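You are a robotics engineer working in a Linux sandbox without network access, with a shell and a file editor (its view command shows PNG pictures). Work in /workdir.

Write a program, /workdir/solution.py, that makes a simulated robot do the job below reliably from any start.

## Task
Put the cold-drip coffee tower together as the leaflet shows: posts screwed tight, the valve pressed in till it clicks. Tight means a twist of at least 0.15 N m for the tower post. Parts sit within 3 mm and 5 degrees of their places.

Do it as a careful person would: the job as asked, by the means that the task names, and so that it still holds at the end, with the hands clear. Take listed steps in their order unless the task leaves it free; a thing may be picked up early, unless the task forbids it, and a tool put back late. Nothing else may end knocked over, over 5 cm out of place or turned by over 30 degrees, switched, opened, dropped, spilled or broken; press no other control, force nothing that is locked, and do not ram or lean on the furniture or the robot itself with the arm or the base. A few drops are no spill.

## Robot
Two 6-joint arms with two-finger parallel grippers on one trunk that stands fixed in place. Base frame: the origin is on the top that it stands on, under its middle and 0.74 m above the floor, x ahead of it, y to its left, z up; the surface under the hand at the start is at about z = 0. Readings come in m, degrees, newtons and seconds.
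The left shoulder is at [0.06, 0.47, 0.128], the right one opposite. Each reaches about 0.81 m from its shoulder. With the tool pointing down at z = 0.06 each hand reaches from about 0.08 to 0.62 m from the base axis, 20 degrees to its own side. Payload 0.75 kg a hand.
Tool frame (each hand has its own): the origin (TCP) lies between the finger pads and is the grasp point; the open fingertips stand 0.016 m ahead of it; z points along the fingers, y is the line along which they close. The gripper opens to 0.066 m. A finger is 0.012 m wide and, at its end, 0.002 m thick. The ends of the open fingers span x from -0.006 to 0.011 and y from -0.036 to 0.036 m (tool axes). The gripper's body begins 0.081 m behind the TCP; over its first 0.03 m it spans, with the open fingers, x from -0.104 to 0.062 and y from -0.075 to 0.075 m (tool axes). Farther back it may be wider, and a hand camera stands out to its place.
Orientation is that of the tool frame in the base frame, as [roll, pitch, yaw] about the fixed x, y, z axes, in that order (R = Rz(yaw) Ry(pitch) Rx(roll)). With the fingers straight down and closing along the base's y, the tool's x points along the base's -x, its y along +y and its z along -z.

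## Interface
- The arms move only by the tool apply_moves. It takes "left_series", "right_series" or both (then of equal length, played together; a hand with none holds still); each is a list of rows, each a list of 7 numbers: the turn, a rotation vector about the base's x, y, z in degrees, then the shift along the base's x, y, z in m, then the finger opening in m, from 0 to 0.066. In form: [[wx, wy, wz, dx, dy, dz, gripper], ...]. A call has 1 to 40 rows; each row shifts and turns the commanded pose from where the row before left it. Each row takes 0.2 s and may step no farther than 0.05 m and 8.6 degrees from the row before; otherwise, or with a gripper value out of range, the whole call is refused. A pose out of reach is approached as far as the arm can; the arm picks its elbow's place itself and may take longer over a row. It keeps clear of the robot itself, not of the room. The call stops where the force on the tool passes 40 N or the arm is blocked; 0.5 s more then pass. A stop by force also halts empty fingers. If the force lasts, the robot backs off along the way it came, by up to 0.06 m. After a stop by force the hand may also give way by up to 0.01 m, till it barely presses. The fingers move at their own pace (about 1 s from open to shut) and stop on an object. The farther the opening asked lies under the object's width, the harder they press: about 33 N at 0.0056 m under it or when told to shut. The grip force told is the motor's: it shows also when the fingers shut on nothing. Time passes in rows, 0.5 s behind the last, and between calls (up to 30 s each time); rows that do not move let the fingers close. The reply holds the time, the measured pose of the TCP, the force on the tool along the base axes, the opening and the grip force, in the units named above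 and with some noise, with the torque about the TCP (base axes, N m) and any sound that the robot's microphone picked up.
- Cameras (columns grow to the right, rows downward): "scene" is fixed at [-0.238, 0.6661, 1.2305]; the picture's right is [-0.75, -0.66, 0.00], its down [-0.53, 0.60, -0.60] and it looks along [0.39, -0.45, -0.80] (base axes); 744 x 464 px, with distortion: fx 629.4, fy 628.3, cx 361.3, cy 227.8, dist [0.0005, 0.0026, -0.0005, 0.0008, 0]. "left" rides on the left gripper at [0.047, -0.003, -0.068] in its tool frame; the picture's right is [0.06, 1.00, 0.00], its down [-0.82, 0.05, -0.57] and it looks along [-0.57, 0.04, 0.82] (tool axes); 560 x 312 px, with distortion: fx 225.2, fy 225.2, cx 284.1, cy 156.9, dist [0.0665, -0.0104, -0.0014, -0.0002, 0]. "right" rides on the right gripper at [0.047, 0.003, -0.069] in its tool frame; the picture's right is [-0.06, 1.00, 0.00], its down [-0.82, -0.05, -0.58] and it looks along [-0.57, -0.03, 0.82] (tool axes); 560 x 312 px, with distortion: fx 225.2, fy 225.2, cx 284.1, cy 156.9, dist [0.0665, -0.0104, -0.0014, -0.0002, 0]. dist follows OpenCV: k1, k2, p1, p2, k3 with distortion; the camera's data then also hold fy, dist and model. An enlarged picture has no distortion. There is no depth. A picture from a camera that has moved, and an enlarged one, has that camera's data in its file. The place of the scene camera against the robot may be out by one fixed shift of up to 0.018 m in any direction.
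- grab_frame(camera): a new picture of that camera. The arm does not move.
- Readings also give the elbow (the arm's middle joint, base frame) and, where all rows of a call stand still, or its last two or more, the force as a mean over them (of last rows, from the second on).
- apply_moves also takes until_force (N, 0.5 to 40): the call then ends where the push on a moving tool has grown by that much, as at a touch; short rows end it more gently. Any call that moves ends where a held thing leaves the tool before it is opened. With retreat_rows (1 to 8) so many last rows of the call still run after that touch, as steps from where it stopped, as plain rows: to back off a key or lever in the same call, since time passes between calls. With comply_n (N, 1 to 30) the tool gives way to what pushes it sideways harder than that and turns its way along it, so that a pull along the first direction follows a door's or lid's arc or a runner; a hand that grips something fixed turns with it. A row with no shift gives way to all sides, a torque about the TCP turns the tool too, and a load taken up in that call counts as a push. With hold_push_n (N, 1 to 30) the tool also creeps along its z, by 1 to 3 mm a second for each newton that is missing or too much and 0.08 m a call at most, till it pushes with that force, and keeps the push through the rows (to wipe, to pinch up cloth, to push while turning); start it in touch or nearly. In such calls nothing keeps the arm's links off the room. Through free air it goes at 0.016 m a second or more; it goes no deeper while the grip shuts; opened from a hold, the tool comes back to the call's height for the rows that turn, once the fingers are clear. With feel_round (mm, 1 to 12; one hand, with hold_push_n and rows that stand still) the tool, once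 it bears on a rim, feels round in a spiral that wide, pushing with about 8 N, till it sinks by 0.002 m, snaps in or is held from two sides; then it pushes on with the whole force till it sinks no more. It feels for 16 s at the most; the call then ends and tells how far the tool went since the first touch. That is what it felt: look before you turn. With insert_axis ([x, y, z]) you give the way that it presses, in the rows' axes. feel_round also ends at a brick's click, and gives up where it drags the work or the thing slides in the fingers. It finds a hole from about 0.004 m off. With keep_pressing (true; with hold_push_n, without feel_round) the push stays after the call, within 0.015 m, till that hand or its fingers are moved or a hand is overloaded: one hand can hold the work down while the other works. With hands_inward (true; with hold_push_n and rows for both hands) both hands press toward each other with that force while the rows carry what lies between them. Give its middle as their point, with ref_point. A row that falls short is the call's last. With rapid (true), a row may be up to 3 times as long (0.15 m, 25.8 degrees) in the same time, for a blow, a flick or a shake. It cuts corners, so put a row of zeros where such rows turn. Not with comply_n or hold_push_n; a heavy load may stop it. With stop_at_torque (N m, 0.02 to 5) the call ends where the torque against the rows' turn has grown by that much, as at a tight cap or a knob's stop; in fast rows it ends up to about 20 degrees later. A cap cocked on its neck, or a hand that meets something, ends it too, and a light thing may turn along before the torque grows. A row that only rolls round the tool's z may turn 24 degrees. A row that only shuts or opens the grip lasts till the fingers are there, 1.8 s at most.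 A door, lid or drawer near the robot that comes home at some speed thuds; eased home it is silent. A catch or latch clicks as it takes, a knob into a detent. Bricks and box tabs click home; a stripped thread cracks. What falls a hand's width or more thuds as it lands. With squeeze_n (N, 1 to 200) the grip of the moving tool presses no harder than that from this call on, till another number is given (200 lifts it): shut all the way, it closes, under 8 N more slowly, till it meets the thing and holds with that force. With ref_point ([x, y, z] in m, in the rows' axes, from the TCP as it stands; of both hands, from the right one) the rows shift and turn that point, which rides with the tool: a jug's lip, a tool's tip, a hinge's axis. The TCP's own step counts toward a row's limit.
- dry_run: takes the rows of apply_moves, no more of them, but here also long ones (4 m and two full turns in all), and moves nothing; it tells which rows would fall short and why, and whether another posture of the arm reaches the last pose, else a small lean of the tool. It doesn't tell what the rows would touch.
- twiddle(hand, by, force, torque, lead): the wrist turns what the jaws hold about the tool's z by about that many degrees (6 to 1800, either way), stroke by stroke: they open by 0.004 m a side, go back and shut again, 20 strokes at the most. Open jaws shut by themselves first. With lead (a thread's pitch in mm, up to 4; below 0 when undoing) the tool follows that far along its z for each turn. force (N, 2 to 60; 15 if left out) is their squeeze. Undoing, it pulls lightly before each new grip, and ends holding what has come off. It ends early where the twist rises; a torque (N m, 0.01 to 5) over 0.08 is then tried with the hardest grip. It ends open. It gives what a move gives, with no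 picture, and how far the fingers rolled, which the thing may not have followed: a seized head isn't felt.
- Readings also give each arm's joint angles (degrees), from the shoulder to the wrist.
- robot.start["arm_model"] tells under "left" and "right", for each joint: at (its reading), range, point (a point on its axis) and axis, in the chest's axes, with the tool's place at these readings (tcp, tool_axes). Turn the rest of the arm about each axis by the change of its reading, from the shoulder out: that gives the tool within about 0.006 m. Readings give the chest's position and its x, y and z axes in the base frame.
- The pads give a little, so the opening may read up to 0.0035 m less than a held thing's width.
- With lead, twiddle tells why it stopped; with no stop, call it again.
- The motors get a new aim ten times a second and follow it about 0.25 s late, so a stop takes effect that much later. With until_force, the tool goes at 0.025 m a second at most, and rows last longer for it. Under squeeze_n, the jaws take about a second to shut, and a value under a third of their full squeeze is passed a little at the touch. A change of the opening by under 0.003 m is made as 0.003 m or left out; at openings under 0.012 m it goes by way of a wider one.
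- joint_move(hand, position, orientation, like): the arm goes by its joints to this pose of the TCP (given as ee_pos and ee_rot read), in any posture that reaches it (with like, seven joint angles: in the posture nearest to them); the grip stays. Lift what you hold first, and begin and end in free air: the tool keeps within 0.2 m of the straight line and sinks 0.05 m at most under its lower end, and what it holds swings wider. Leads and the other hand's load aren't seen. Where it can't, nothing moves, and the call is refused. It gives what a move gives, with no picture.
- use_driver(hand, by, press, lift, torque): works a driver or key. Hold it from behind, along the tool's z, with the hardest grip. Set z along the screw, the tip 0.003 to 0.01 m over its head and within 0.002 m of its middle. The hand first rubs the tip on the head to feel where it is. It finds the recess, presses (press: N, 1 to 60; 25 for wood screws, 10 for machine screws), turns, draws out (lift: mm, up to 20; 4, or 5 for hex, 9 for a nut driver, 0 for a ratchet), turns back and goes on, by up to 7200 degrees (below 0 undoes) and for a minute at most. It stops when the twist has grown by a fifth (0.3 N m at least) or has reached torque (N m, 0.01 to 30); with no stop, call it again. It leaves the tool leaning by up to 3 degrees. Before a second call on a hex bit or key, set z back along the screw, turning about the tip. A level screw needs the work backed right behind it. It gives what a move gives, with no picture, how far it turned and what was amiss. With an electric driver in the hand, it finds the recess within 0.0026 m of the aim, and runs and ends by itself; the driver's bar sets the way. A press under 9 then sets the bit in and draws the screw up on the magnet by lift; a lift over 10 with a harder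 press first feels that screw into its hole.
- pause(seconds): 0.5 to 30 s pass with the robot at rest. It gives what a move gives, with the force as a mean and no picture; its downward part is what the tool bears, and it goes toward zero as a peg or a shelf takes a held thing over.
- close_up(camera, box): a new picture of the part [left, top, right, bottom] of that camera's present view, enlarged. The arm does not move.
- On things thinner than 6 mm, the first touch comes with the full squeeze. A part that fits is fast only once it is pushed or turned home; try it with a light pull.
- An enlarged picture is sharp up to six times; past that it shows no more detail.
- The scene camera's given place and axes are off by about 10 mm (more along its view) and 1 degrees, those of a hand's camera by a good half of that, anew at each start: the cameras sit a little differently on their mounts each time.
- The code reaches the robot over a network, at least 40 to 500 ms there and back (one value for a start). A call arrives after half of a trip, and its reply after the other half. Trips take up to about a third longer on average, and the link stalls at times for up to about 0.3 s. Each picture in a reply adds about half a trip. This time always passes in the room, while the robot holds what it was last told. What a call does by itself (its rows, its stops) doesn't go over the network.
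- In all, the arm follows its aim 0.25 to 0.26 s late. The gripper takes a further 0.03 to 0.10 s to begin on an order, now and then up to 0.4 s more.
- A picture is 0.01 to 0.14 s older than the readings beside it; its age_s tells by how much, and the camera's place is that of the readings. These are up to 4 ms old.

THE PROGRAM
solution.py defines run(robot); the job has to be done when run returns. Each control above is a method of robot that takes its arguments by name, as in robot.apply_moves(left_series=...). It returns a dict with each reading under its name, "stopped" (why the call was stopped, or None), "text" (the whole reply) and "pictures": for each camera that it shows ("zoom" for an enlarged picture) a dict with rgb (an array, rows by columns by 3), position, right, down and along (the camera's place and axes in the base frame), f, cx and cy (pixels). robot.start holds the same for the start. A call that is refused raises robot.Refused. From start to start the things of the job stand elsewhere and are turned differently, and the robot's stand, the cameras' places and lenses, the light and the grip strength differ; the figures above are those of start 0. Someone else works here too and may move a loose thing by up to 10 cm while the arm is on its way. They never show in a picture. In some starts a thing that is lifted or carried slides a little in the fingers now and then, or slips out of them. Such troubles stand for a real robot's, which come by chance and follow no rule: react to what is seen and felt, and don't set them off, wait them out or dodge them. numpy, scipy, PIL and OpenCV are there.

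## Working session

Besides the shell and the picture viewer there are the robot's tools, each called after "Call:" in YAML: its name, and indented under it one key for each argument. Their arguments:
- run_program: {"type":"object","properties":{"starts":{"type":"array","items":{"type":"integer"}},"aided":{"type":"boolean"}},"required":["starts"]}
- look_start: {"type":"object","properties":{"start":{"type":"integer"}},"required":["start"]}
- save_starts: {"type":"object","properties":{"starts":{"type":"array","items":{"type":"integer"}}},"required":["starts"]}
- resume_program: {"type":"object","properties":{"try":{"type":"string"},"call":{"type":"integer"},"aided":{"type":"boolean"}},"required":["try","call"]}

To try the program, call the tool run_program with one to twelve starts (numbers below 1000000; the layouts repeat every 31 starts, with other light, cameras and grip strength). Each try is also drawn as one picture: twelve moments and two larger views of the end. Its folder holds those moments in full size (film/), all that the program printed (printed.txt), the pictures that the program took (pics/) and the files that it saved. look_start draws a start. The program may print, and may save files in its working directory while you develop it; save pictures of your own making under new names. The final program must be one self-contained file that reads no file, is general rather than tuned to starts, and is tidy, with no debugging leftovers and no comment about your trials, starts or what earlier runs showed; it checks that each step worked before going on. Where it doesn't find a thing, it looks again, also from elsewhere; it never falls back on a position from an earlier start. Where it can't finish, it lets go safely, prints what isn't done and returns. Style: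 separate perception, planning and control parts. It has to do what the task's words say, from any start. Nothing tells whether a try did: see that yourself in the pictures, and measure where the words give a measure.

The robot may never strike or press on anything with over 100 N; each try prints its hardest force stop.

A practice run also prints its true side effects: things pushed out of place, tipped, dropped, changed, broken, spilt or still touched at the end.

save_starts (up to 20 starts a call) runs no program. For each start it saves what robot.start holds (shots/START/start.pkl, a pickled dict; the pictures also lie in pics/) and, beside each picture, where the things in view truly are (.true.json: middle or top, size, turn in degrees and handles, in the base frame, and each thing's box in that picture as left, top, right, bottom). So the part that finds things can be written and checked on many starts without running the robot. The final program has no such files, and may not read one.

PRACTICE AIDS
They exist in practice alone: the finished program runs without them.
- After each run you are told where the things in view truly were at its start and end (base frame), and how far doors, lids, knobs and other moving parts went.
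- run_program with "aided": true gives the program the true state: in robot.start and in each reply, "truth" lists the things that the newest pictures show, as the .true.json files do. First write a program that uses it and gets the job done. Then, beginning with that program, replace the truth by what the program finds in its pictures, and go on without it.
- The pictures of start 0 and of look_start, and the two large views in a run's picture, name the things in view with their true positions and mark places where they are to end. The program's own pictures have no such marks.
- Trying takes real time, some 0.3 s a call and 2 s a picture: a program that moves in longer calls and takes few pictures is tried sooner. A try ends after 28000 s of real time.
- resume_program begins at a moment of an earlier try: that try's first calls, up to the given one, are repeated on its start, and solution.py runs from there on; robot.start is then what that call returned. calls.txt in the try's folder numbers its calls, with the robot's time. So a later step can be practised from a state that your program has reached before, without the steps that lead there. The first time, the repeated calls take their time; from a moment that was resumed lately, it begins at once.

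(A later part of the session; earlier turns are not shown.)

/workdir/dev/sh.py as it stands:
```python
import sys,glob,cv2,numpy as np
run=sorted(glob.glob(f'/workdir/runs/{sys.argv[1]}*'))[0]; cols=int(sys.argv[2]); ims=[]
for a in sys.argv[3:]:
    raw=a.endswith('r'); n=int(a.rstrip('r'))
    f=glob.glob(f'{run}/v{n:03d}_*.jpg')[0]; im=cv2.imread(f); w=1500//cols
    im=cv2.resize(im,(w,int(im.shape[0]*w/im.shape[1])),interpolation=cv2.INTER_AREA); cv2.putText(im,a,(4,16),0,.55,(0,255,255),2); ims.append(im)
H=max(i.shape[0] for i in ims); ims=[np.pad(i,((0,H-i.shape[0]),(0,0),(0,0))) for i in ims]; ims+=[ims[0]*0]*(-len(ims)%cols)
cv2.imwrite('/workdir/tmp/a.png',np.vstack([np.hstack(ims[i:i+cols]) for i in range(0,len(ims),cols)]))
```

```bash
cd /workdir && python3 dev/sh.py 023_start4 2 76 79 && grep -E "^\[(8[2-9]|9[0-9]|10[0-9]) " runs/023_start4/log.txt | grep -v glide | cut -c1-200
```

```text
[86 189s 199]    shot scene f1190 1.1s base:Y 0.72/0.30/3, dark s:Y 0.73/0.63/1, pale s:Y 0.98/1.00/0, post:Y 0.96/1.00/0, post:Y 0.96/1.00/0, post:Y 0.93/0.56/2, filter:Y 0.90/1.00/3, sprink:Y 0.94/1
[87 192s 201]       travel left [ -56.2   20.2   70.5   -1.7   90.4 -122.8] err [-0.2  1.3 -0.2]
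[88 192s 202]    shot left f446 0.3s funnel:Y 0.79/0.94/2, base:? 0.76/0.16, dark s:? 0.67/0.13, carafe:? 0.85/0.14, cup:Y 0.60/0.46/3 | err[ 2.  -1.8  0.9] tilt 0.5/0
[88 192s 202]   in hand [ 0.5 -0.2 -0.1] [ 0.1 -0.1 -0. ]
[91 196s 206]    shot left f446 0.2s funnel:Y 0.72/0.94/0, base:? 0.76/0.14, carafe:? 0.91/0.12, cup:? 0.60/0.12 | err[ 1.6 -1.8  1.4] tilt 0.9/1
[91 196s 206]   in hand [ 0.5 -0.2 -0.1] [-0.  -0.2  0. ]
[92 196s 207]    shot scene f3316 0.1s base:? 0.66/0.21, post:Y 0.94/0.33/22 | err[ 1.7 -1.9  1.4] tilt 0.9/1
[99 204s 215]   lowered to 1.7
[100 204s 216]    shot left f446 0.3s funnel:N 0.49/0.94, base:? 0.71/0.14, carafe:? 0.83/0.09 | err[ 1.5 -1.4  1.4] tilt 0.5/1
[100 204s 216]   in hand [ 0.9 -0.4 -0.2] [-0.8 -0.9  0. ]
[100 204s 216]    takes True [ 0.4 -0.5  1.8] [0.6 0.1 0. ] drop 0.0
[101 206s 218]       grip 64.0 -> 64.0 0.0
[103 208s 220]    shot left f572 0.2s funnel:Y 0.58/1.00/9, base:Y 0.78/0.27/1, carafe:? 0.84/0.10 | err[ 1.7 -1.7  0.9] tilt 7.6/0
[104 208s 221]    shot scene f3568 0.1s base:? 0.83/0.07, post:Y 0.88/0.53/7 | err[ 1.7 -1.7  0.9] tilt 7.6/0
[104 208s 221]    takes False [1.6 0.4 1.3] [ 5.8 -4.2 -0. ] drop 0
[105 214s 224]       travel left [-56.3   9.2  77.3  -1.9  90.6  -1.4] err [-0.8  0.1  0.6]
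[106 214s 224]    shot left f991 0.2s base:? 0.79/0.23, funnel:Y 0.81/1.00/2, carafe:? 0.86/0.11 |
[106 214s 224]    takes True [ 0.8 -0.4  1.5] [-0.4  0.1 -0. ] drop 0
[106 214s 225]   CHECK funnel True [ 0.7 -0.3  0.6] [-0.2 -0.  -0. ]
[106 214s 225] STATE step 2 dark shelf
[106 214s 225]   errand 0.2 left 0 direct
[106 214s 225]   take left dark shelf 8 (-26, 0) lean 0 yaw 0
[107 216s 226]       grip 66.0 -> 64.0 0.1
[108 221s 229]       travel left [ -39.    -8.2  118.    -0.6   77.1 -125.8] err [0.2 1.1 0.7]
[109 221s 230]    shot left f339 0.1s dark s:Y 0.68/0.88/0, pale s:Y 0.91/0.56/5 | err[ 5.1 -1.3  0.7] tilt 6.4/6
[109 221s 230]    fingers True 0.74 0
```

```bash
cd /workdir && cat src/30_vision.py
```

```text
# ======================================================================================
# PERCEPTION
# ======================================================================================

# Each material's colours against the white table: weight, then mean and spread of `colour_features`.
COLOURS = [
    (TABLE, 0.15, 0.01, 0.04, -0.53, 0.023, 0.018, 0.032, -0.103, -0.103, 0.365),
    (TABLE, 0.85, 0.00, 0.00, 0.01, 0.019, 0.010, 0.027, -0.052, -0.078, 0.123),
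    (WALNUT, 0.71, 0.54, 0.59, -3.19, 0.147, 0.178, 0.059, 0.240, 0.080, 0.264),
    (WALNUT, 0.29, 0.59, 0.72, -2.60, 0.198, 0.268, 0.065, 0.025, 0.078, 0.328),
    (BRASS, 0.16, 0.64, 0.98, -3.50, 0.285, 0.385, 0.289, 0.234, 0.328, 0.088),
    (BRASS, 0.37, 0.56, 1.56, -2.22, 0.105, 0.275, 0.207, 0.041, 0.289, 0.316),
    (BRASS, 0.48, 0.50, 1.66, -1.43, 0.074, 0.339, 0.254, 0.012, 0.260, 0.292),
    (MAPLE, 0.20, 0.37, 0.90, -1.40, 0.087, 0.172, 0.092, -0.463, -0.043, 0.346),
    (MAPLE, 0.80, 0.29, 0.78, -0.30, 0.076, 0.101, 0.058, -0.154, -0.036, 0.093),
    (OAK, 0.25, 0.46, 0.99, -2.23, 0.079, 0.170, 0.099, 0.126, 0.346, 0.427),
    (OAK, 0.75, 0.46, 1.09, -0.89, 0.046, 0.065, 0.058, -0.202, 0.017, 0.239),
    (CLAY, 1.00, 1.21, 1.35, -1.76, 0.133, 0.186, 0.060, -0.040, 0.105, 0.252),
    (SLATE, 1.00, -0.11, -0.20, -2.68, 0.049, 0.048, 0.053, -0.120, -0.065, 0.274),
    (BLACK, 1.00, 0.00, -0.04, -3.48, 0.039, 0.020, 0.056, -0.017, -0.027, 0.215),
    (STEEL, 0.75, 0.02, 0.08, -1.74, 0.041, 0.030, 0.043, -0.079, -0.119, 0.308),
    (STEEL, 0.25, 0.01, 0.08, -0.97, 0.033, 0.017, 0.033, 0.035, -0.109, 0.272),
    (GLASS, 0.23, -0.21, -0.04, -0.67, 0.099, 0.081, 0.055, -0.242, 0.084, 0.247),
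    (GLASS, 0.77, -0.20, -0.07, -0.48, 0.075, 0.032, 0.029, 0.107, -0.010, 0.255),
]
WHITE = 200
EDGE_CHANNEL = len(MATERIALS)
UNCLAIMED_CHANNEL = EDGE_CHANNEL + 2
GAMMA = 2.2
LEVELS = 5


def colour_features(rgb):
    """Redness, yellowness and brightness on a log scale, of colours whose white is WHITE."""
    red, green, blue = np.moveaxis(np.log((rgb / WHITE) ** GAMMA + 0.015), -1, 0)
    return np.stack([red - green, (red + green) / 2 - blue, green], axis=-1)


@functools.cache
def material_table():
    """For every colour (six bits a channel), how likely it is to be each material."""
    levels = np.arange(64) * 4 + 1.5
    colours = np.stack(np.meshgrid(levels, levels, levels, indexing="ij"), axis=-1).reshape(-1, 3)
    features = colour_features(colours).astype(np.float32)
    density = np.full((len(MATERIALS), len(colours)), 1e-9, np.float32)
    density[PLAIN] = 0.02
    for material, weight, *numbers in COLOURS:
        spread = np.zeros((3, 3), np.float32)
        spread[np.tril_indices(3)] = numbers[3:]
        misfit = np.sum(((features - np.float32(numbers[:3])) @ np.linalg.inv(spread).T) ** 2, axis=1)
        density[material] += weight / np.linalg.det(spread) * (1 + misfit / 6) ** -4.5
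    return np.ascontiguousarray((255 * density / density.sum(axis=0)).astype(np.uint8).T)


def mosaic(pictures):
    """One picture made of several close-ups that a camera took from the same place."""
    focal = max(picture["f"] for picture in pictures)
    scales = [focal / picture["f"] for picture in pictures]
    starts = np.array([-scale * np.array([p["cx"], p["cy"]]) for scale, p in zip(scales, pictures)])
    ends = starts + [scale * (np.array(p["rgb"].shape[1::-1]) - 1) for scale, p in zip(scales, pictures)]
    origin = starts.min(axis=0)
    width, height = (ends.max(axis=0) - origin).astype(int)
    rgb = np.zeros((height, width, 3), np.uint8)
    for picture, scale, start in zip(pictures, scales, starts):
        cv2.warpAffine(picture["rgb"], np.column_stack([scale * np.eye(2), start - origin]), (width, height), rgb,
                       cv2.INTER_CUBIC, cv2.BORDER_TRANSPARENT)
    return dict(pictures[0], rgb=rgb, f=focal, cx=-origin[0], cy=-origin[1])


class View:
    """A picture without distortion, with the maps that shapes are matched against."""

    def __init__(self, picture):
        self.picture, self.rgb, self.focal = picture, picture["rgb"], picture["f"]
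        self.centre = np.array([picture["cx"], picture["cy"]])
        self.size = np.array(self.rgb.shape[1::-1])
        self.light = cv2.GaussianBlur(255 * (self.rgb.astype(np.float32) / 255) ** GAMMA, (0, 0), 0.7)
        self.white = np.full(3, float(WHITE))
        self._maps = {}

    def project(self, points):
        return self.centre + self.focal * points[..., :2] / np.maximum(points[..., 2:], 1e-3)

    def rays(self, pixels):
        return np.column_stack([(pixels - self.centre) / self.focal, np.ones(len(pixels))])

    def shows(self, points):
        pixels = self.project(points)
        return (points[..., Z] > 0.02) & np.all((pixels > 3) & (pixels < self.size - 4), axis=-1)

    def balance(self, camera, usual):
        """Takes the picture's white from the table; where too little of that shows, the usual white."""
        rows, columns = np.mgrid[2:self.size[1]:8, 2:self.size[0]:8].reshape(2, -1)
        rays = self.rays(np.column_stack([columns, rows])) @ camera[:3, :3].T
        ground = camera[:2, 3] - rays[:, :2] * camera[Z, 3] / np.minimum(rays[:, Z:], -1e-3)
        colours = self.rgb[rows, columns].astype(float)
        pale = (colours.min(axis=1) > 0.72 * colours.max(axis=1)) & (colours[:, 1] > 0.55 * usual[1])
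        colours = colours[pale & np.all((ground > WORK_AREA[0]) & (ground < WORK_AREA[1]), axis=1)]
        self.white = usual
        if len(colours) > 0.1 * len(rows):
            low, high = np.percentile(colours[:, 1], [50, 85])
            self.white = colours[(colours[:, 1] >= low) & (colours[:, 1] <= high)].mean(axis=0)

    def level_for(self, shape, pose):
        """The coarseness at which the shape is some seventy pixels across."""
        radius = self.focal * min(shape.radius, 0.07) / max(pose[Z, 3], 0.05)
        return int(np.clip(np.log2(radius / 25), 0, 3))

    def maps(self, level):
        """Evidence for each material and for edges in each direction, framed by a border of zeros."""
        if level not in self._maps:
            size = tuple(self.size // 2 ** level)
            rgb = cv2.resize(self.rgb, size, interpolation=cv2.INTER_AREA)
            code = np.minimum(rgb * np.float32(WHITE / 4 / self.white), 63).astype(np.int32) @ np.int32([4096, 64, 1])
            materials = material_table()[code].astype(np.float32) / 255 - 0.3
            tone = cv2.GaussianBlur(np.sqrt(rgb.astype(np.float32) + 10) * 20, (0, 0), 0.8)
            across, down = cv2.Sobel(tone, -1, 1, 0) / 8, cv2.Sobel(tone, -1, 0, 1) / 8
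            xx, xy, yy = (np.einsum("ijk,ijk->ij", a, b) for a, b in ((across, across), (across, down), (down, down)))
            strength = cv2.dilate(xx + yy, np.ones((3, 3))) + 12
            stack = np.dstack([materials, (xx - yy) / strength, 2 * xy / strength, rgb.any(axis=2)]).astype(np.float32)
            stack = cv2.copyMakeBorder(cv2.GaussianBlur(stack, (0, 0), 0.7), 1, 1, 1, 1, cv2.BORDER_CONSTANT)
            self._maps[level] = (100 * stack).astype(np.int8)
        return self._maps[level]

    def claim(self, shape, pose):
        """Takes the evidence that a known shape accounts for out of the maps."""
        channels = [GLASS] if shape.clear else slice(None)
        for solid in shape.bulk:
            points = carry(pose, solid.skin(solid.radius / 4))
            pixels = self.project(points[points[:, Z] > 0.005]).clip(-10000, 10000)
            for level in range(LEVELS if len(pixels) > 2 else 0):
                maps = self.maps(level)
                outline = np.int32((cv2.convexHull(np.float32(pixels)) + 0.5) / 2 ** level + 1)
                covered = cv2.fillConvexPoly(np.zeros(maps.shape[:2], np.uint8), outline, 1) > 0
                cells = maps[covered]
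                cells[:, channels] = cells[:, UNCLAIMED_CHANNEL] = 0
                maps[covered] = cells

    def cells(self, pixels, level):
        """Where pixels lie in the maps of a level, as flat indices."""
        rows, columns = self.maps(level).shape[:2]
        scale = (self.size // 2 ** level) / self.size
        column = np.clip((pixels[..., 0] + 0.5) * scale[0] + 1, 0, columns - 1).astype(np.int32)
        row = np.clip((pixels[..., 1] + 0.5) * scale[1] + 1, 0, rows - 1).astype(np.int32)
        return row * columns + column

    def evidence(self, pixels, channels, level):
        maps = self.maps(level)
        return maps.ravel()[self.cells(pixels, level) * maps.shape[2] + channels] * np.float32(0.01)

    def edges_across(self, pixels, normals, reach):
        """The offsets and strengths of the picture's edges on short lines through the pixels."""
        offsets = np.arange(-reach - 1, reach + 1.01, 0.5)
        lines = pixels[:, None] + offsets[:, None] * normals[:, None]
        profile = 0
        for aside in (-1.4, 0, 1.4):
            spots = (lines + aside * normals[:, None, ::-1] * [-1, 1]).astype(np.float32)
            profile = profile + cv2.remap(self.light, spots[..., 0], spots[..., 1], cv2.INTER_CUBIC,
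                                          borderMode=cv2.BORDER_REPLICATE) / 3
        slope = length(profile[:, 2:] - profile[:, :-2])
        before, here, after = slope[:, :-2], slope[:, 1:-1], slope[:, 2:]
        refinement = np.clip(0.25 * (before - after) / np.minimum(before - 2 * here + after, -1e-6), -0.25, 0.25)
        brightness = cv2.blur(profile.max(axis=2), (7, 1))[:, 2:-2]
        contrast = here * (150 / (brightness + 15)) ** 0.77 / GAMMA
        return offsets[2:-2] + refinement, np.where((here > before) & (here >= after), contrast, 0)


def hidden(points, blockers):
    """Which points (camera axes) lie behind one of the blockers, each a shape and its pose."""
    result = np.zeros(len(points), bool)
    if len(points):
        middle = unit(points.mean(axis=0))
        cone = np.arccos(np.clip(unit(points) @ middle, -1, 1)).max()
        for shape, pose in blockers:
            centre = pose[:3, :3] @ shape.centre + pose[:3, 3]
            distance = length(centre)
            if distance > shape.radius:
                if np.arccos(np.clip(centre @ middle / distance, -1, 1)) > cone + np.arcsin(shape.radius / distance):
                    continue
            reach, _ = shape.hit(inverse(pose)[:3, 3], points @ pose[:3, :3])
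            result |= reach < 1 - 0.7 * MM / length(points)
    return result


def visible_edges(view, shape, pose, blockers, gap):
    """Edge points about `gap` pixels apart that the camera can see, and the share that they make up."""
    depth = max(carry(pose, shape.centre[None])[0, Z], 0.05)
    edges = shape.edges(inverse(pose)[:3, 3], max(gap * depth / view.focal, shape.radius / 25))
    total = max(len(edges), 1)
    edges = edges.only(view.shows(carry(pose, edges.points)))
    edges = edges.only(~hidden(carry(pose, edges.points + 0.5 * MM * edges.normals), blockers))
    return edges, len(edges) / total


def edge_normals(view, edges, pose):
    """The edge points' pixels, and the outward normals of the edges there."""
    pixels = view.project(carry(pose, edges.points))
    along = view.project(carry(pose, edges.points + 1e-5 * edges.tangents)) - pixels
    outward = view.project(carry(pose, edges.points + 1e-5 * edges.normals)) - pixels
    normals = unit(along[:, ::-1] * [1, -1])
    return pixels, normals * np.where(np.sum(normals * outward, axis=1) < 0, -1, 1)[:, None]


class Template:
    """What a shape should look like in a view: weighted samples of materials and edges."""
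    GRID = 30

    def __init__(self, view, shape, pose, blockers):
        self.view, self.level = view, view.level_for(shape, pose)
        edges, self.share = visible_edges(view, shape, pose, blockers, 4 * 2 ** self.level)
        _, normals = edge_normals(view, edges, pose)
        weights = np.where(edges.outline, 1.0, 0.5)
        weights *= self.share / max(weights.sum(), 1)
        points, materials, amounts = self._regions(shape, pose, blockers)
        self.points = np.vstack([points, edges.points, edges.points])
        self.channels = np.concatenate([materials, np.repeat([EDGE_CHANNEL, EDGE_CHANNEL + 1], len(edges))])
        self.weights = np.concatenate([amounts, weights * (normals[:, 0] ** 2 - normals[:, 1] ** 2),
                                       weights * 2 * normals[:, 0] * normals[:, 1]]).astype(np.float32)

    def _regions(self, shape, pose, blockers):
        """Samples inside the outline count for the shape; the same materials just outside, against it."""
        skin = carry(pose, shape.coloured)
        outline = self.view.project(skin[skin[:, Z] > 0.02]).clip(-self.view.size, 2 * self.view.size)
        if len(outline) < 3:
            return np.zeros((0, 3)), np.zeros(0, int), np.zeros(0)
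        step = max(np.sqrt(np.prod(np.ptp(outline, axis=0))) / self.GRID, 1.0)
        axes = [np.arange(low - 4 * step, high + 4 * step, step) for low, high in zip(outline.min(0), outline.max(0))]
        grid = np.stack(np.meshgrid(*axes), axis=-1)
        rays = self.view.rays(grid.reshape(-1, 2))
        reach, materials = shape.hit(inverse(pose)[:3, 3], rays @ pose[:3, :3])
        inside = np.isfinite(reach)
        if not inside.any():
            return np.zeros((0, 3)), np.zeros(0, int), np.zeros(0)
        apart, nearest = ndimage.distance_transform_edt(~inside.reshape(grid.shape[:2]), return_indices=True)
        nearest = np.ravel_multi_index(nearest, grid.shape[:2]).ravel()
        points, materials = rays * reach[nearest, None], materials[nearest]
        counts = np.bincount(materials[inside], minlength=len(MATERIALS))
        weights = np.where(materials == PLAIN, 0, np.maximum(counts[materials], 1) ** -0.35)
        around = (apart.ravel() > 0) & (apart.ravel() < 3.1)
        weights *= inside / max(weights[inside].sum(), 1e-9) - 0.6 * around / max(weights[around].sum(), 1e-9)
        keep = np.flatnonzero((weights != 0) & self.view.shows(points))
        keep = keep[~hidden(points[keep], blockers)]
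        if len(keep) > 300:
            few = np.random.default_rng(0).choice(keep, 300, replace=False)
            weights[few] *= len(keep) / 300
            keep = few
        return carry(inverse(pose), points[keep]), materials[keep], weights[keep]

    def score(self, poses, coarser=0):
        """How well the picture bears the shape out at each pose; over 1 for a clear, whole view."""
        pixels = self.view.project(carry(np.float32(poses), np.float32(self.points)))
        return self.view.evidence(pixels, self.channels, self.level + coarser) @ self.weights

    def open_share(self, pose):
        """The share of the shape that is in the picture and not claimed by others."""
        inner = (self.weights > 0) & (self.channels < EDGE_CHANNEL)
        pixels = self.view.project(carry(pose, self.points[inner]))
        return self.view.evidence(pixels, UNCLAIMED_CHANNEL, self.level) @ self.weights[inner]


def nudged_many(pose, nudges):
    poses = np.tile(pose, (len(nudges), 1, 1))
    poses[:, :3, :3] = Rotation.from_rotvec(nudges[:, 3:]).as_matrix() @ pose[:3, :3]
    poses[:, :3, 3] += nudges[:, :3]
    return poses


def best_pose(score, pose, spread, rounds=5, draws=500):
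    """Climbs a score from a pose of the given spread, by drawing poses ever closer to the best ones."""
    random = np.random.default_rng(0)
    root = np.linalg.cholesky(spread + 1e-12 * np.eye(6))
    kept, width = np.zeros((1, 6)), 1.2
    for step in range(rounds):
        trial = kept[random.integers(len(kept), size=draws)] + width * random.standard_normal((draws, 6))
        trial[:len(kept)] = kept
        values = score(nudged_many(pose, trial @ root.T), step < rounds / 3) - 0.004 * np.sum(trial ** 2, axis=1)
        kept = trial[np.argsort(-values)[:max(4, 24 >> step)]]
        width *= 0.33 if step == 0 else 0.55
    return nudged(pose, root @ kept[0])


@dataclass
class Match:
    """A shape's fit to a view. The picture asks that `weights` times a nudge of `pose` be `pull`."""
    pose: np.ndarray
    weights: np.ndarray
    pull: np.ndarray
    support: float      # the share of the visible edges that the picture has too
    share: float        # the share of the edges that are visible


def fit_edges(view, shape, guess, spread, pose, blockers, first_blur):
    """Settles the shape's edges on the picture's, starting at `pose` and mindful of `guess` and its spread."""
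    prior = linalg.block_diag(np.linalg.inv(spread + 1e-12 * np.eye(6)), 1 / 0.35 ** 2)
    rough = max(0.6, 0.12 * MM * view.focal / pose[Z, 3])
    blurs = np.geomspace(max(first_blur, 1.5 * rough), rough, 5)
    swelling = 0.0
    for stage, blur in enumerate(blurs):
        if stage in (0, 3):
            edges, share = visible_edges(view, shape, pose, blockers, 3.5)
            if len(edges) < 12:
                return None
        points = carry(pose, edges.points)
        pixels, normals = edge_normals(view, edges, pose)
        across = np.column_stack([normals, -np.sum(normals * points[:, :2], axis=1) / points[:, Z]])
        across *= view.focal / points[:, Z:]
        slopes = np.column_stack([across, np.cross(points - pose[:3, 3], across), edges.outline])
        offsets, contrast = view.edges_across(pixels, normals, np.ceil(3 * blur + 1))
        trust = contrast ** 2 / (contrast ** 2 + (3.5 if shape.clear else 6) ** 2)
        so_far = np.append(nudge_between(guess, pose), 0)
        step = np.append(np.zeros(6), swelling)
        for _ in range(5):
            votes = trust * np.exp(-0.5 * ((offsets - (slopes @ step)[:, None]) / blur) ** 2)
            total = votes.sum(axis=1)
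            target = (votes * offsets).sum(axis=1) / (total + 1e-9)
            weight = total / (total + 0.25) / blur ** 2 * min(1, 100 / len(edges))
            information, demand = slopes.T @ (slopes * weight[:, None]), slopes.T @ (weight * target)
            step = np.linalg.solve(information + prior, demand - prior @ so_far)
        fitted_from, pose, swelling = pose, nudged(pose, step[:6]), step[6]
    importance = np.where(edges.outline, 1.0, 0.3)
    support = np.average(np.minimum(votes.max(axis=1) / 0.5, 1), weights=importance)
    coupling = information[:6, 6] / (information[6, 6] + prior[6, 6])
    information, demand = information[:6, :6] - np.outer(coupling, information[6, :6]), demand[:6] - coupling * demand[6]
    floor = np.diag(np.array([0.1 * MM, 0.1 * MM, 0.1 * MM + 0.001 * pose[Z, 3], *[0.1 * DEG] * 3]) ** 2)
    softening = np.linalg.inv(np.eye(6) + information @ floor)
    values, axes = np.linalg.eigh(softening @ information)
    values = np.maximum(values, 1e-3)
    return Match(fitted_from, np.sqrt(values)[:, None] * axes.T, axes.T @ softening @ demand / np.sqrt(values),
                 float(support), share)


def match_shape(view, shape, guess, spread, blockers):
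    """Finds the shape near a guessed pose (camera axes) of the given spread."""
    starts = [guess]
    scale = view.focal / max(guess[Z, 3], 0.05)
    doubt = scale * np.sqrt(max(spread[X, X], spread[Y, Y]) + shape.radius ** 2 * np.trace(spread[3:, 3:]) / 6)
    grain = 2 ** view.level_for(shape, guess)
    if doubt > 1.5 * grain:
        pose = guess
        for width in (1, 0.3) if doubt > 6 * grain else (1,):
            template = Template(view, shape, pose, blockers if width < 1 or doubt < 6 * grain else [])
            if template.share < 0.1:
                return None
            pose = best_pose(template.score, pose, spread * width ** 2, draws=1500 if doubt > 12 * grain else 400)
        starts.append(pose)
    matches = [fit_edges(view, shape, guess, spread, start, blockers, min(doubt, 1.7 * grain)) for start in starts]
    return max(filter(None, matches), key=lambda match: match.support * match.share ** 0.25, default=None)
```

View /workdir/tmp/a.png

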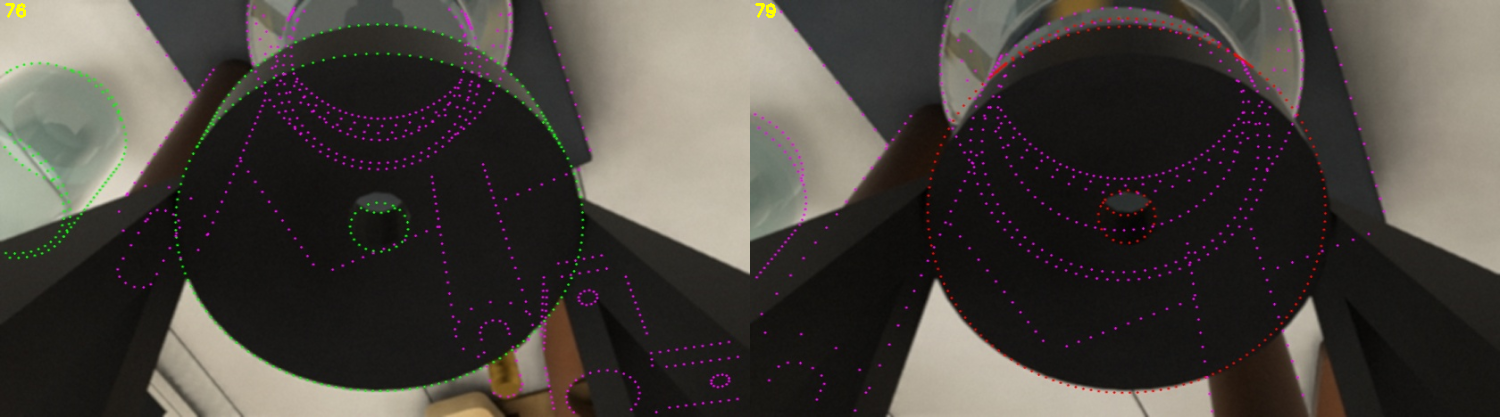

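```bash
cd /workdir && grep -E "^\[(6[4-9][0-9]|7[0-9][0-9]) " runs/023_start4/log.txt | grep -v -E "strain|fingers" | cut -c1-230 | sed -n 8,175p | grep -v -E "glide  " 
```

```text
[649 1022s 969]       glide touch [-0.   0.5 -1.5] [0.  0.1 0.2] F [-8.1, 6.9, 0.2] T [0.12, 0.12, -0.1] z 40.1
[650 1024s 970]       grip 0 -> 46.4 33.1
[650 1024s 970]   taken, opening 0.0464
[651 1026s 972]    REPLY apply_moves stopped in row 6 (left hand): the held thing left the tool; the commanded pose is now the measured one ['stopped in row 6 (left hand): the held thing left the tool; the commanded pose is now th
[651 1026s 972] PRINT valve: stopped in row 6 (left hand): the held thing left the tool; the commanded pose is now the measured one
[651 1026s 972] STATE recover
[652 1028s 973]       grip 0 -> 0.0 25.6
[652 1028s 973] LOSE valve
[654 1036s 978]       travel left [-15. -52. 150.   0.  45.   0.] err [ 2.  -0.5 15.7]
[658 1036s 981]    shot scene f1190 0.6s base:Y 0.71/0.40/0, dark s:Y 0.85/0.56/2, pale s:Y 0.98/0.97/2, post:Y 0.98/0.35/4, post:Y 0.82/0.57/1, post:? 0.98/0.25, filter:Y 0.65/0.84/10, funnel:Y 0.92/0.41/5, sprink:Y 0.80/0.56/2, 
[658 1036s 981] SEARCH ['valve']
[659 1039s 982]       travel left [-15. -52. 150.   0.  45.   0.] err [ 0.3 -2.  13.9]
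[660 1039s 983] find; lost: ['leaflet']
[661 1041s 984]       travel left [-15. -52. 150.   0.  45.   0.] err [-0.6 -2.9 11. ]
[662 1045s 987]       travel right [ 38.4  26.1  64.7  10.9  72.5 -32.6] err [-0.1 -0.3 -3.5]
[663 1045s 987] search done; missing []
[663 1045s 987]   errand 2.7 left 30 direct
[664 1050s 990]       travel right [-15. -52. 150.   0.  45.   0.] err [ 1.5 -0.4  3.4]
[664 1050s 990]   take left valve 33 (0, 0) lean 30 yaw 270
[665 1051s 990]       grip 62.0 -> 62.4 0.0
[666 1056s 993]       travel left [-35.6  38.3  55.  -26.2  69.2  53.7] err [-6.2 -6.5 11.4]
[667 1056s 994]    shot left f516 0.1s valve:Y 0.94/1.00/2 | err[ 1.4 -4.8 -0. ] tilt 0.0/0
[673 1064s 998]    shot left f580 0.1s valve:Y 0.92/1.00/3 | err[ 1.2 -4.6  0.1] tilt 0.0/0
[678 1071s 1002]       glide touch [-0.3  1.3  1.1] [ 0.2  0.  -0.3] F [-7.7, 6.6, 0.4] T [0.14, 0.1, -0.12] z 44.7
[679 1072s 1003]       grip 0 -> 46.4 33.0
[679 1072s 1003]   taken, opening 0.0464
[681 1074s 1006]    shot left f630 0.1s valve:Y 0.88/0.94/0 | err[ 1.2 -4.7  0.1] tilt 0.4/0
[681 1074s 1006]   in hand [ 0.3 -0.2  1.6] [ 0.3 -0.  -0.2]
[682 1083s 1015]       travel left [-69.3  22.6  50.1  29.6 108.4 -86.2] err [ 0.7 -8.3 -5. ]
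[683 1083s 1015]    shot left f615 0.1s valve:Y 0.78/0.94/0, pale s:? 0.90/0.11 | err[ 1.8 -2.5  0.9] tilt 2.6/3
[683 1083s 1015]   in hand [ 0.3 -0.2  1.6] [ 0.3 -0.  -0.2]
[685 1085s 1018]    shot left f615 0.1s valve:Y 0.77/0.94/0, pale s:? 0.93/0.10 | err[ 1.9 -2.   0.7] tilt 2.4/3
[685 1085s 1018]   in hand [ 0.3 -0.2  1.6] [ 0.2 -0.1 -0.1]
[686 1085s 1019]    shot scene f3437 0.0s  | err[ 1.9 -2.   0.7] tilt 2.4/3
[692 1094s 1027]       glide touch [ 0.6 -1.   1.2] [ 0.5  0.4 -1.5] F [2.6, -9.2, 2.6] T [0.2, 0.04, 0.05] z 279.6
[693 1096s 1028]       glide touch [-0.1 -0.   0.9] [ 0.3  0.2 -1.8] F [3.5, -8.3, 3.1] T [0.15, 0.03, 0.1] z 276.4
[694 1097s 1030]       glide touch [-0.2 -0.   0.7] [ 0.5  0.  -1.4] F [3.0, -8.5, 2.7] T [0.14, 0.07, 0.09] z 273.1
[695 1099s 1031]       glide touch [-0.5  0.2 -0.1] [ 0.6  0.7 -1.6] F [1.8, -7.5, 3.4] T [0.16, 0.03, 0.07] z 264.4
[696 1100s 1036]       glide touch [-1.1  0.5  0. ] [ 0.4  0.2 -1.6] F [3.9, -8.5, 1.9] T [0.11, 0.11, 0.05] z 261.5
[697 1101s 1039]       glide touch [-0.9  0.8  0.6] [-0.1  0.2 -1.5] F [2.8, -7.9, -0.3] T [-0.05, -0.07, 0.04] z 259.1
[698 1102s 1042]       glide touch [ 0.4 -0.2  1.5] [ 0.3  0.1 -1.4] F [-0.7, -6.3, 12.6] T [0.11, 0.01, 0.06] z 256.9
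[698 1102s 1042]   lowered to -1.3
[699 1102s 1043]    shot left f615 0.1s valve:Y 0.87/0.87/0, pale s:? 0.82/0.14 | err[ 2.3 -2.6  0.8] tilt 0.2/0
[699 1102s 1043]   in hand [ 0.4 -0.2  1.6] [ 0.2 -0.1 -0.1]
[699 1102s 1043]    takes True [ 0.3 -0.  -1.3] [ 0.3  0.1 -0. ] drop 0.0
[700 1104s 1045]       grip 54.0 -> 53.400000000000006 0.0
[702 1106s 1047]    shot left f441 0.1s valve:Y 0.70/1.00/0, pale s:Y 0.80/0.42/3 | err[ 2.8 -2.4  0.5] tilt 0.2/0
[703 1106s 1048]    shot scene f3618 0.0s  | err[ 2.8 -2.4  0.5] tilt 0.2/0
[703 1106s 1048]    takes True [-0.2  0.2 -1.7] [ 0.  -0.2  0. ] drop 0
[703 1106s 1048]   CHECK valve True [-0.2  0.2 -1.7] [ 0.  -0.2  0. ]
[703 1106s 1048] STATE press
[703 1106s 1048]   press left slant 0
[704 1108s 1049]       grip 0 -> 0.0 26.2
[705 1111s 1051]       travel left [-56.3  26.   41.7  -1.9 113.4  -1.4] err [ 0.6 -2.3 -1.5]
[706 1111s 1051]    shot left f618 0.2s valve:Y 0.59/0.80/0, base:? 1.00/0.03, pale s:Y 0.81/0.31/3, post:? 0.98/0.14, sprink:? 0.68/0.10 | err[ 2.3 -2.4  0.4] tilt 0.2/0
[712 1121s 1057]       glide touch [-0.7  1.5  3.5] [-0.3 -0.2  0.1] F [5.6, -8.3, 5.0] T [0.1, 0.07, 0.01] z 265.9
[726 1135s 1085]    REPLY apply_moves None ['heard: snap']
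[728 1137s 1089]    shot left f672 0.2s valve:Y 0.62/0.76/0, pale s:Y 0.82/0.34/1, post:? 0.98/0.17, sprink:? 0.57/0.07 | err[ 1.6 -2.7  0.1] tilt 0.1/0
[729 1137s 1089]    shot scene f3618 0.0s  | err[ 1.6 -2.7  0.1] tilt 0.1/0
[729 1137s 1089]    takes True [ 0.2 -0.1 -3.2] [ 0.  -0.1  0. ] drop 0
[729 1137s 1089]   CHECK valve True [ 0.2 -0.1 -3.2] [ 0.  -0.1  0. ]
[729 1137s 1089] STATE step 11 flask
[729 1137s 1090]   errand 0.5 left 20 direct
[729 1137s 1090]   take left flask 73 (0, 0) lean 20 yaw 300
[730 1140s 1091]       grip 66.0 -> 65.9 0.0
[731 1143s 1093]       travel left [-83.8  15.3  80.4   9.   68.5 -34.8] err [-2.3 13.6  0.3]
[732 1143s 1093]    shot left f426 0.1s flask:Y 0.74/0.98/25 | err[ 1.  -2.7 -0.2] tilt 0.1/0
[738 1152s 1098]    shot left f419 0.1s flask:Y 0.73/1.00/5 | err[ 1.5 -3.  -0. ] tilt 0.1/0
[744 1159s 1104]       glide touch [-1.4  0.8 -0.3] [ 0.1  0.2 -0.1] F [-1.7, 6.7, -0.5] T [0.19, -0.01, 0.04] z 83.6
[745 1161s 1105]       grip 0 -> 52.3 32.8
[745 1161s 1105]   taken, opening 0.0523
[747 1163s 1108]    shot left f316 0.1s flask:Y 0.76/0.89/1, lid:Y 0.61/0.48/6 | err[ 1.7 -3.   0.3] tilt 0.8/1
[747 1163s 1108]   in hand [-1.3 -0.1 -0.6] [-0.8 -0.5  0.3]
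[748 1168s 1114]       travel left [-62.6  16.9  44.7  12.4 105.1 -44.1] err [  9.5 -10.1   3. ]
[749 1168s 1114]    shot left f314 0.1s flask:Y 0.63/0.91/2, pale s:Y 0.72/0.36/3, valve:? 0.35/0.51 | err[ 5.3 -2.7  0.1] tilt 2.4/0
[749 1168s 1114]   in hand [-1.8 -0.2 -1.1] [-0.8 -2.3  0.3]
[751 1171s 1117]    shot left f310 0.2s flask:Y 0.59/0.90/0, pale s:Y 0.68/0.45/1, valve:N 0.47/0.79 | err[ 4.7 -2.2 -0.2] tilt 1.1/2
[751 1171s 1117]   in hand [-1.8 -0.2 -0.8] [-0.8 -1.9  0.3]
[752 1171s 1118]    shot scene f2702 0.0s lid:Y 0.98/0.26/4 | err[ 4.7 -2.2 -0.2] tilt 1.1/2
[758 1179s 1125]       glide touch [ 0.1 -1.4 -2.8] [ 0.2  0.1 -0.1] F [0.8, -1.0, 1.7] T [0.05, -0.02, 0.02] z 334.4
[759 1180s 1126]       glide touch [ 0.6 -1.   1.9] [-0.6 -0.1 -0.1] F [3.4, -8.8, 3.6] T [0.15, 0.08, 0.06] z 336.1
[760 1181s 1127]       glide touch [ 0.5 -1.4  2.7] [-0.8 -0.2 -0.1] F [4.8, -8.2, 6.0] T [0.14, 0.11, 0.01] z 333.8
[761 1183s 1129]       glide touch [-0.2 -0.6  4.6] [-1.2 -0.6 -0.1] F [5.3, -8.8, 7.0] T [0.12, 0.07, 0.02] z 332.7
[762 1184s 1133]       glide touch [ 1.5 -0.2  6.8] [-1.2 -1.2  0.1] F [2.6, -6.6, 18.6] T [-0.16, 0.18, 0.03] z 332.0
[762 1184s 1133]   lowered to 9.6
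[763 1184s 1133]    shot left f311 0.2s flask:Y 0.65/0.89/2, pale s:Y 0.70/0.55/2, post:? 0.86/0.07, valve:N 0.47/0.86 | err[ 5.4 -2.6 -0.9] tilt 2.2/3
[763 1184s 1133]   in hand [-2.3 -0.3 -0.4] [-0.   0.7  0. ]
[763 1184s 1133]    takes False [ 0.4 -2.4  9.4] [-1.3  1.5 -0. ] drop 0.0
[766 1187s 1138]    shot left f314 0.2s flask:Y 0.61/0.90/1, pale s:Y 0.74/0.47/1, valve:N 0.38/0.78 | err[ 5.5 -2.2  0.2] tilt 1.4/1
[766 1187s 1138]   in hand [-2.2 -0.3 -0.9] [ 0.  -0.1 -0. ]
[767 1187s 1139]    shot scene f2757 0.0s  | err[ 5.5 -2.2  0.2] tilt 1.4/1
[773 1193s 1148]       glide touch [-0.4  1.6  1. ] [ 0.1 -0.1 -0.1] F [3.4, -6.1, 3.8] T [0.12, 0.04, 0.08] z 335.9
[774 1194s 1149]       glide touch [-0.6  1.8  0.8] [ 0.2 -0.1 -0.1] F [4.2, -7.7, 5.3] T [0.2, 0.0, 0.05] z 332.7
[775 1195s 1151]       glide touch [-0.9  3.   4. ] [-0.5 -0.2 -0.1] F [3.4, -7.2, 5.9] T [0.19, 0.0, 0.06] z 332.9
[776 1197s 1154]       glide touch [-1.7  3.1  6.7] [-0.4 -1.  -0.3] F [-0.1, -4.1, 20.3] T [0.43, 0.16, 0.07] z 332.6
[776 1197s 1154]   lowered to 10.6
[777 1197s 1155]    shot left f311 0.2s flask:Y 0.60/0.90/0, pale s:Y 0.73/0.57/1, post:? 0.79/0.10, valve:N 0.40/0.90 | err[ 5.4 -2.1  0.1] tilt 0.6/1
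[777 1197s 1155]   in hand [-2.1 -0.2 -0.8] [ 0.1  0.4 -0. ]
[777 1197s 1155]    takes False [-1.1  2.6 10.4] [-0.3 -0.5  0. ] drop 0.0
[780 1200s 1160]    shot left f312 0.2s flask:Y 0.60/0.90/0, pale s:Y 0.76/0.52/1, valve:N 0.43/0.82 | err[ 4.9 -2.8 -0.5] tilt 0.1/2
[780 1200s 1160]   in hand [-2.2 -0.2 -0.8] [ 0.   0.2 -0. ]
[781 1200s 1161]    shot scene f2841 0.0s  | err[ 4.9 -2.8 -0.5] tilt 0.1/2
[787 1206s 1168]       glide touch [-1.  -0.2 -1.9] [0.3 0.2 0. ] F [0.7, -0.7, 0.4] T [-0.13, -0.1, -0.01] z 335.7
[788 1207s 1169]       glide touch [-1.3  0.5  0.6] [ 0.2  0.1 -0.1] F [3.1, -6.8, 3.6] T [0.08, 0.1, -0.01] z 335.2
[789 1208s 1170]       glide touch [-1.1  1.   1.1] [ 0.  -0.1 -0.1] F [4.1, -8.0, 5.2] T [0.16, 0.12, 0.01] z 332.6
[790 1210s 1173]       glide touch [-2.   3.5  4.1] [-0.4 -0.4 -0.1] F [4.4, -8.5, 7.4] T [0.11, 0.09, 0.0] z 332.7
[791 1211s 1176]       glide touch [-2.4  4.3  7.3] [-0.9 -0.8 -0.3] F [0.1, -3.6, 20.7] T [0.49, 0.23, 0.05] z 332.9
[791 1211s 1176]   lowered to 10.7
[792 1211s 1177]    shot left f312 0.2s flask:Y 0.60/0.90/1, pale s:Y 0.71/0.55/1, post:? 0.90/0.08, valve:N 0.37/0.85 | err[ 4.8 -2.1  0.4] tilt 1.1/1
[792 1211s 1177]   in hand [-2.1 -0.2 -0.8] [ 0.1  0.4 -0. ]
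[792 1211s 1177]    takes False [ 0.2  3.1 10.7] [-0.9 -0.6  0. ] drop 0.0
```

```bash
cd /workdir && python3 dev/sh.py 023_start4 2 747 749 763 767; grep -E "^\[(8[5-9][0-9]|9[0-7][0-9]) " runs/023_start4/log.txt | grep -v -E "strain|fingers|glide|grip" | cut -c1-170 | head -70
```

```text
[851 1269s 1266]   lowered to 10.6
[852 1269s 1267]    shot left f314 0.2s flask:Y 0.61/0.89/0, pale s:Y 0.74/0.49/4, valve:N 0.40/0.82 | err[ 5.5 -2.7  0.3] tilt 1.2/1
[852 1269s 1267]   in hand [-2.1 -0.2 -1. ] [ 0.   1.7 -0. ]
[852 1269s 1267]    takes False [ 1.9 -4.6 10.5] [-1.  -0.5  0. ] drop 0.0
[853 1270s 1269] PRINT flask: the flask doesn't go into its place
[853 1270s 1269] STATE recover
[859 1274s 1276]    shot scene f1190 0.5s base:Y 0.68/0.29/10, lid:Y 0.90/1.00/0, flask:? 0.74/0.11 |
[860 1277s 1279]       travel left [-63.5  15.1  48.1  14.4 102.5 -43.9] err [ 1.  -1.2  5. ]
[861 1277s 1280]    shot left f314 0.3s flask:N 0.52/0.88, pale s:Y 0.73/0.44/4, valve:N 0.46/0.64 | err[ 4.6 -2.2 -0.1] tilt 1.1/1
[861 1277s 1280]   in hand [-3.9  0.9  0.7] [ 1.9  1.9 -0.7]
[863 1279s 1283]    shot left f314 0.2s flask:Y 0.58/0.88/2, pale s:Y 0.76/0.49/2, post:? 0.78/0.08, valve:N 0.43/0.81 | err[ 7.7 -3.1 -0.4] tilt 0.7/2
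[863 1279s 1283]   in hand [-3.8  0.8  0.9] [ 1.8  1.9 -0.6]
[864 1279s 1284]    shot scene f2812 0.0s  | err[ 7.7 -3.1 -0.4] tilt 0.7/2
[872 1289s 1296]   lowered to 9.0
[873 1289s 1297]    shot left f315 0.2s flask:Y 0.56/0.89/1, pale s:? 0.71/0.52/63, post:? 0.94/0.10, valve:N 0.46/0.89 | err[ 7.  -2.6 -1.1] tilt 1.0/2
[873 1289s 1297]   in hand [-3.7  0.8  0.9] [ 1.5  1.7 -0.5]
[873 1289s 1297]    takes False [ 1.4 -1.2  9. ] [-0.7 -0.8  0. ] drop 0.0
[876 1292s 1301]    shot left f315 0.2s flask:Y 0.57/0.87/1, pale s:Y 0.74/0.50/2, post:? 0.89/0.09, valve:N 0.40/0.82 | err[ 7.3 -2.4 -0.7] tilt 1.1/2
[876 1292s 1301]   in hand [-3.9  0.9  0.9] [ 1.7  2.3 -0.6]
[877 1292s 1302]    shot scene f2812 0.0s  | err[ 7.3 -2.4 -0.7] tilt 1.1/2
[883 1298s 1310]   lowered to 9.2
[884 1298s 1311]    shot left f315 0.3s flask:N 0.53/0.87, pale s:Y 0.73/0.54/15, post:? 0.98/0.11, valve:N 0.39/0.92 | err[ 7.7 -3.3 -1. ] tilt 0.9/2
[884 1298s 1311]   in hand [-2.6  0.1 -0.3] [ 0.5  2.4 -0.2]
[884 1298s 1311]    takes False [-1.3  2.4  9.7] [ 0.5 -0.8  0. ] drop 0.0
[887 1302s 1316]    shot left f315 0.3s flask:N 0.51/0.88, pale s:Y 0.72/0.49/1, valve:N 0.39/0.79 | err[ 5.4 -2.9 -0.3] tilt 0.2/2
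[888 1302s 1318]    shot scene f3618 0.0s  | err[ 5.4 -2.9 -0.3] tilt 0.2/1
[888 1302s 1319] PRINT flask: the flask can't be made out in the hand
[888 1302s 1319] STATE recover
[894 1307s 1327]    shot scene f1190 0.5s base:Y 0.76/0.29/14, lid:Y 0.88/1.00/0, flask:? 0.82/0.09 |
[894 1307s 1328]   PUT DOWN [150.  60.]
[895 1314s 1334]       travel left [-82.   -0.3 108.3  11.   53.8 -33.5] err [-5.2 19.6 -4.5]
[910 1336s 1355]   lowered to -0.0
[912 1339s 1358] STATE recover
[914 1346s 1361]       travel left [-15. -52. 150.   0.  45.   0.] err [-0.7  2.2 -2.7]
[918 1346s 1365]    shot scene f1185 0.5s base:Y 0.73/0.47/1, dark s:Y 0.87/0.56/2, pale s:Y 0.96/0.82/3, post:Y 1.00/0.35/1, post:Y 0.83/0.58/2, post:Y 1.00/0.25/1, filt
[918 1346s 1365]   errand 1.1 left 20 direct
[918 1346s 1365]   take left flask 73 (0, 0) lean 20 yaw 30
[920 1354s 1368]       travel left [ -90.2   17.9   76.8   15.8   96.2 -119.6] err [ 3.  -2.9 -2.9]
[921 1354s 1369]    shot left f408 0.1s flask:Y 0.78/0.91/20, base:Y 0.69/0.57/19, carafe:Y 0.73/0.28/8 | err[ 1.7  2.1 -0.2] tilt 0.1/0
[927 1361s 1373]    shot left f410 0.1s flask:Y 0.75/0.92/5, base:Y 0.72/0.25/5 | err[ 2.7  2.  -0. ] tilt 0.1/0
[933 1370s 1379]   taken, opening 0.0523
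[935 1371s 1381]    shot left f321 0.1s flask:Y 0.76/0.87/0, base:Y 0.66/0.47/1, funnel:? 0.92/0.17, carafe:? 0.72/0.13 | err[2.1 1.7 0.3] tilt 0.3/0
[935 1371s 1381]   in hand [ 1.  -0.  -1.6] [ 0.3  0.1 -0.1]
[936 1378s 1387]       travel left [-61.6  15.7  46.4  10.6 102.6 -33.9] err [  5.9 -12.1  -1.7]
[937 1378s 1388]    shot left f318 0.2s flask:Y 0.79/0.88/1, pale s:Y 0.68/0.44/2, valve:N 0.42/0.57, lid:Y 0.59/0.92/2 | err[ 3.2 -1.2  0. ] tilt 2.0/2
[937 1378s 1388]   in hand [ 0.9  0.  -1.4] [ 0.2 -0.  -0.1]
[939 1381s 1391]    shot left f318 0.3s flask:Y 0.78/0.88/0, pale s:Y 0.67/0.46/2, valve:N 0.43/0.66, lid:Y 0.79/0.74/23 | err[ 2.7 -1.9 -0. ] tilt 1.1/1
[939 1381s 1391]   in hand [ 0.9  0.  -1.4] [ 0.3 -0.  -0.1]
[940 1381s 1392]    shot scene f2757 0.0s  | err[ 3.7 -1.9 -0. ] tilt 1.1/1
[955 1407s 1422]   lowered to 9.5
[956 1407s 1423]    shot left f318 0.2s flask:Y 0.78/0.88/0, pale s:Y 0.68/0.48/3, valve:N 0.48/0.77, lid:Y 0.80/0.92/11 | err[ 3.9 -1.1 -0.3] tilt 3.0/3
[956 1407s 1423]   in hand [ 0.9 -0.  -1.4] [ 0.3  0.2 -0.1]
[956 1407s 1423]    takes False [ 3.  -6.7  9.5] [-2.9 -1.3  0. ] drop 0.0
[959 1410s 1428]    shot left f318 0.2s flask:Y 0.75/0.88/1, pale s:Y 0.69/0.45/1, valve:N 0.53/0.62, lid:Y 0.79/0.95/7 | err[ 3.1 -1.5  0.2] tilt 1.4/1
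[959 1410s 1428]   in hand [ 0.9  0.  -1.4] [ 0.3  0.3 -0.1]
[960 1410s 1429]    shot scene f2602 0.0s lid:Y 0.99/0.30/5 | err[ 3.1 -1.5  0.2] tilt 1.4/1
[972 1424s 1447]   lowered to -0.9
[973 1424s 1448]    shot left f318 0.2s flask:Y 0.78/0.88/0, pale s:Y 0.65/0.53/4, post:? 0.63/0.14, valve:N 0.45/0.86, lid:Y 0.73/0.71/14 | err[ 3.2 -1.4  0.2] tilt 0.9/
[973 1424s 1448]   in hand [ 0.9  0.  -1.4] [ 0.2  0.3 -0.1]
[973 1424s 1448]    takes True [ 2.   0.1 -1. ] [-0.8 -0.7  0. ] drop 0.0
[976 1428s 1453]    shot left f410 0.1s flask:Y 0.81/0.80/2, pale s:Y 0.73/0.36/2, valve:Y 0.61/0.39/2 | err[ 2.6 -0.5 -0.9] tilt 0.4/0
[977 1428s 1454]    shot scene f3614 0.0s  | err[ 2.6 -0.5 -0.9] tilt 0.4/0
[977 1428s 1454]    takes True [ 0.9  0.5 -2.1] [-0.2  0.2  0. ] drop 0
[977 1428s 1454]   CHECK flask True [ 0.2  0.7 -0.9] [-0.1  0.1  0. ]
[977 1428s 1454] STATE step 12 lid
[977 1428s 1454]   errand 3.3 right 50 direct
[978 1433s 1457]       travel left [-15. -52. 150.   0.  45.   0.] err [-10.6   1.8 -11.5]
[978 1433s 1457]   take right lid 23 (0, 0) lean 50 yaw 315
```

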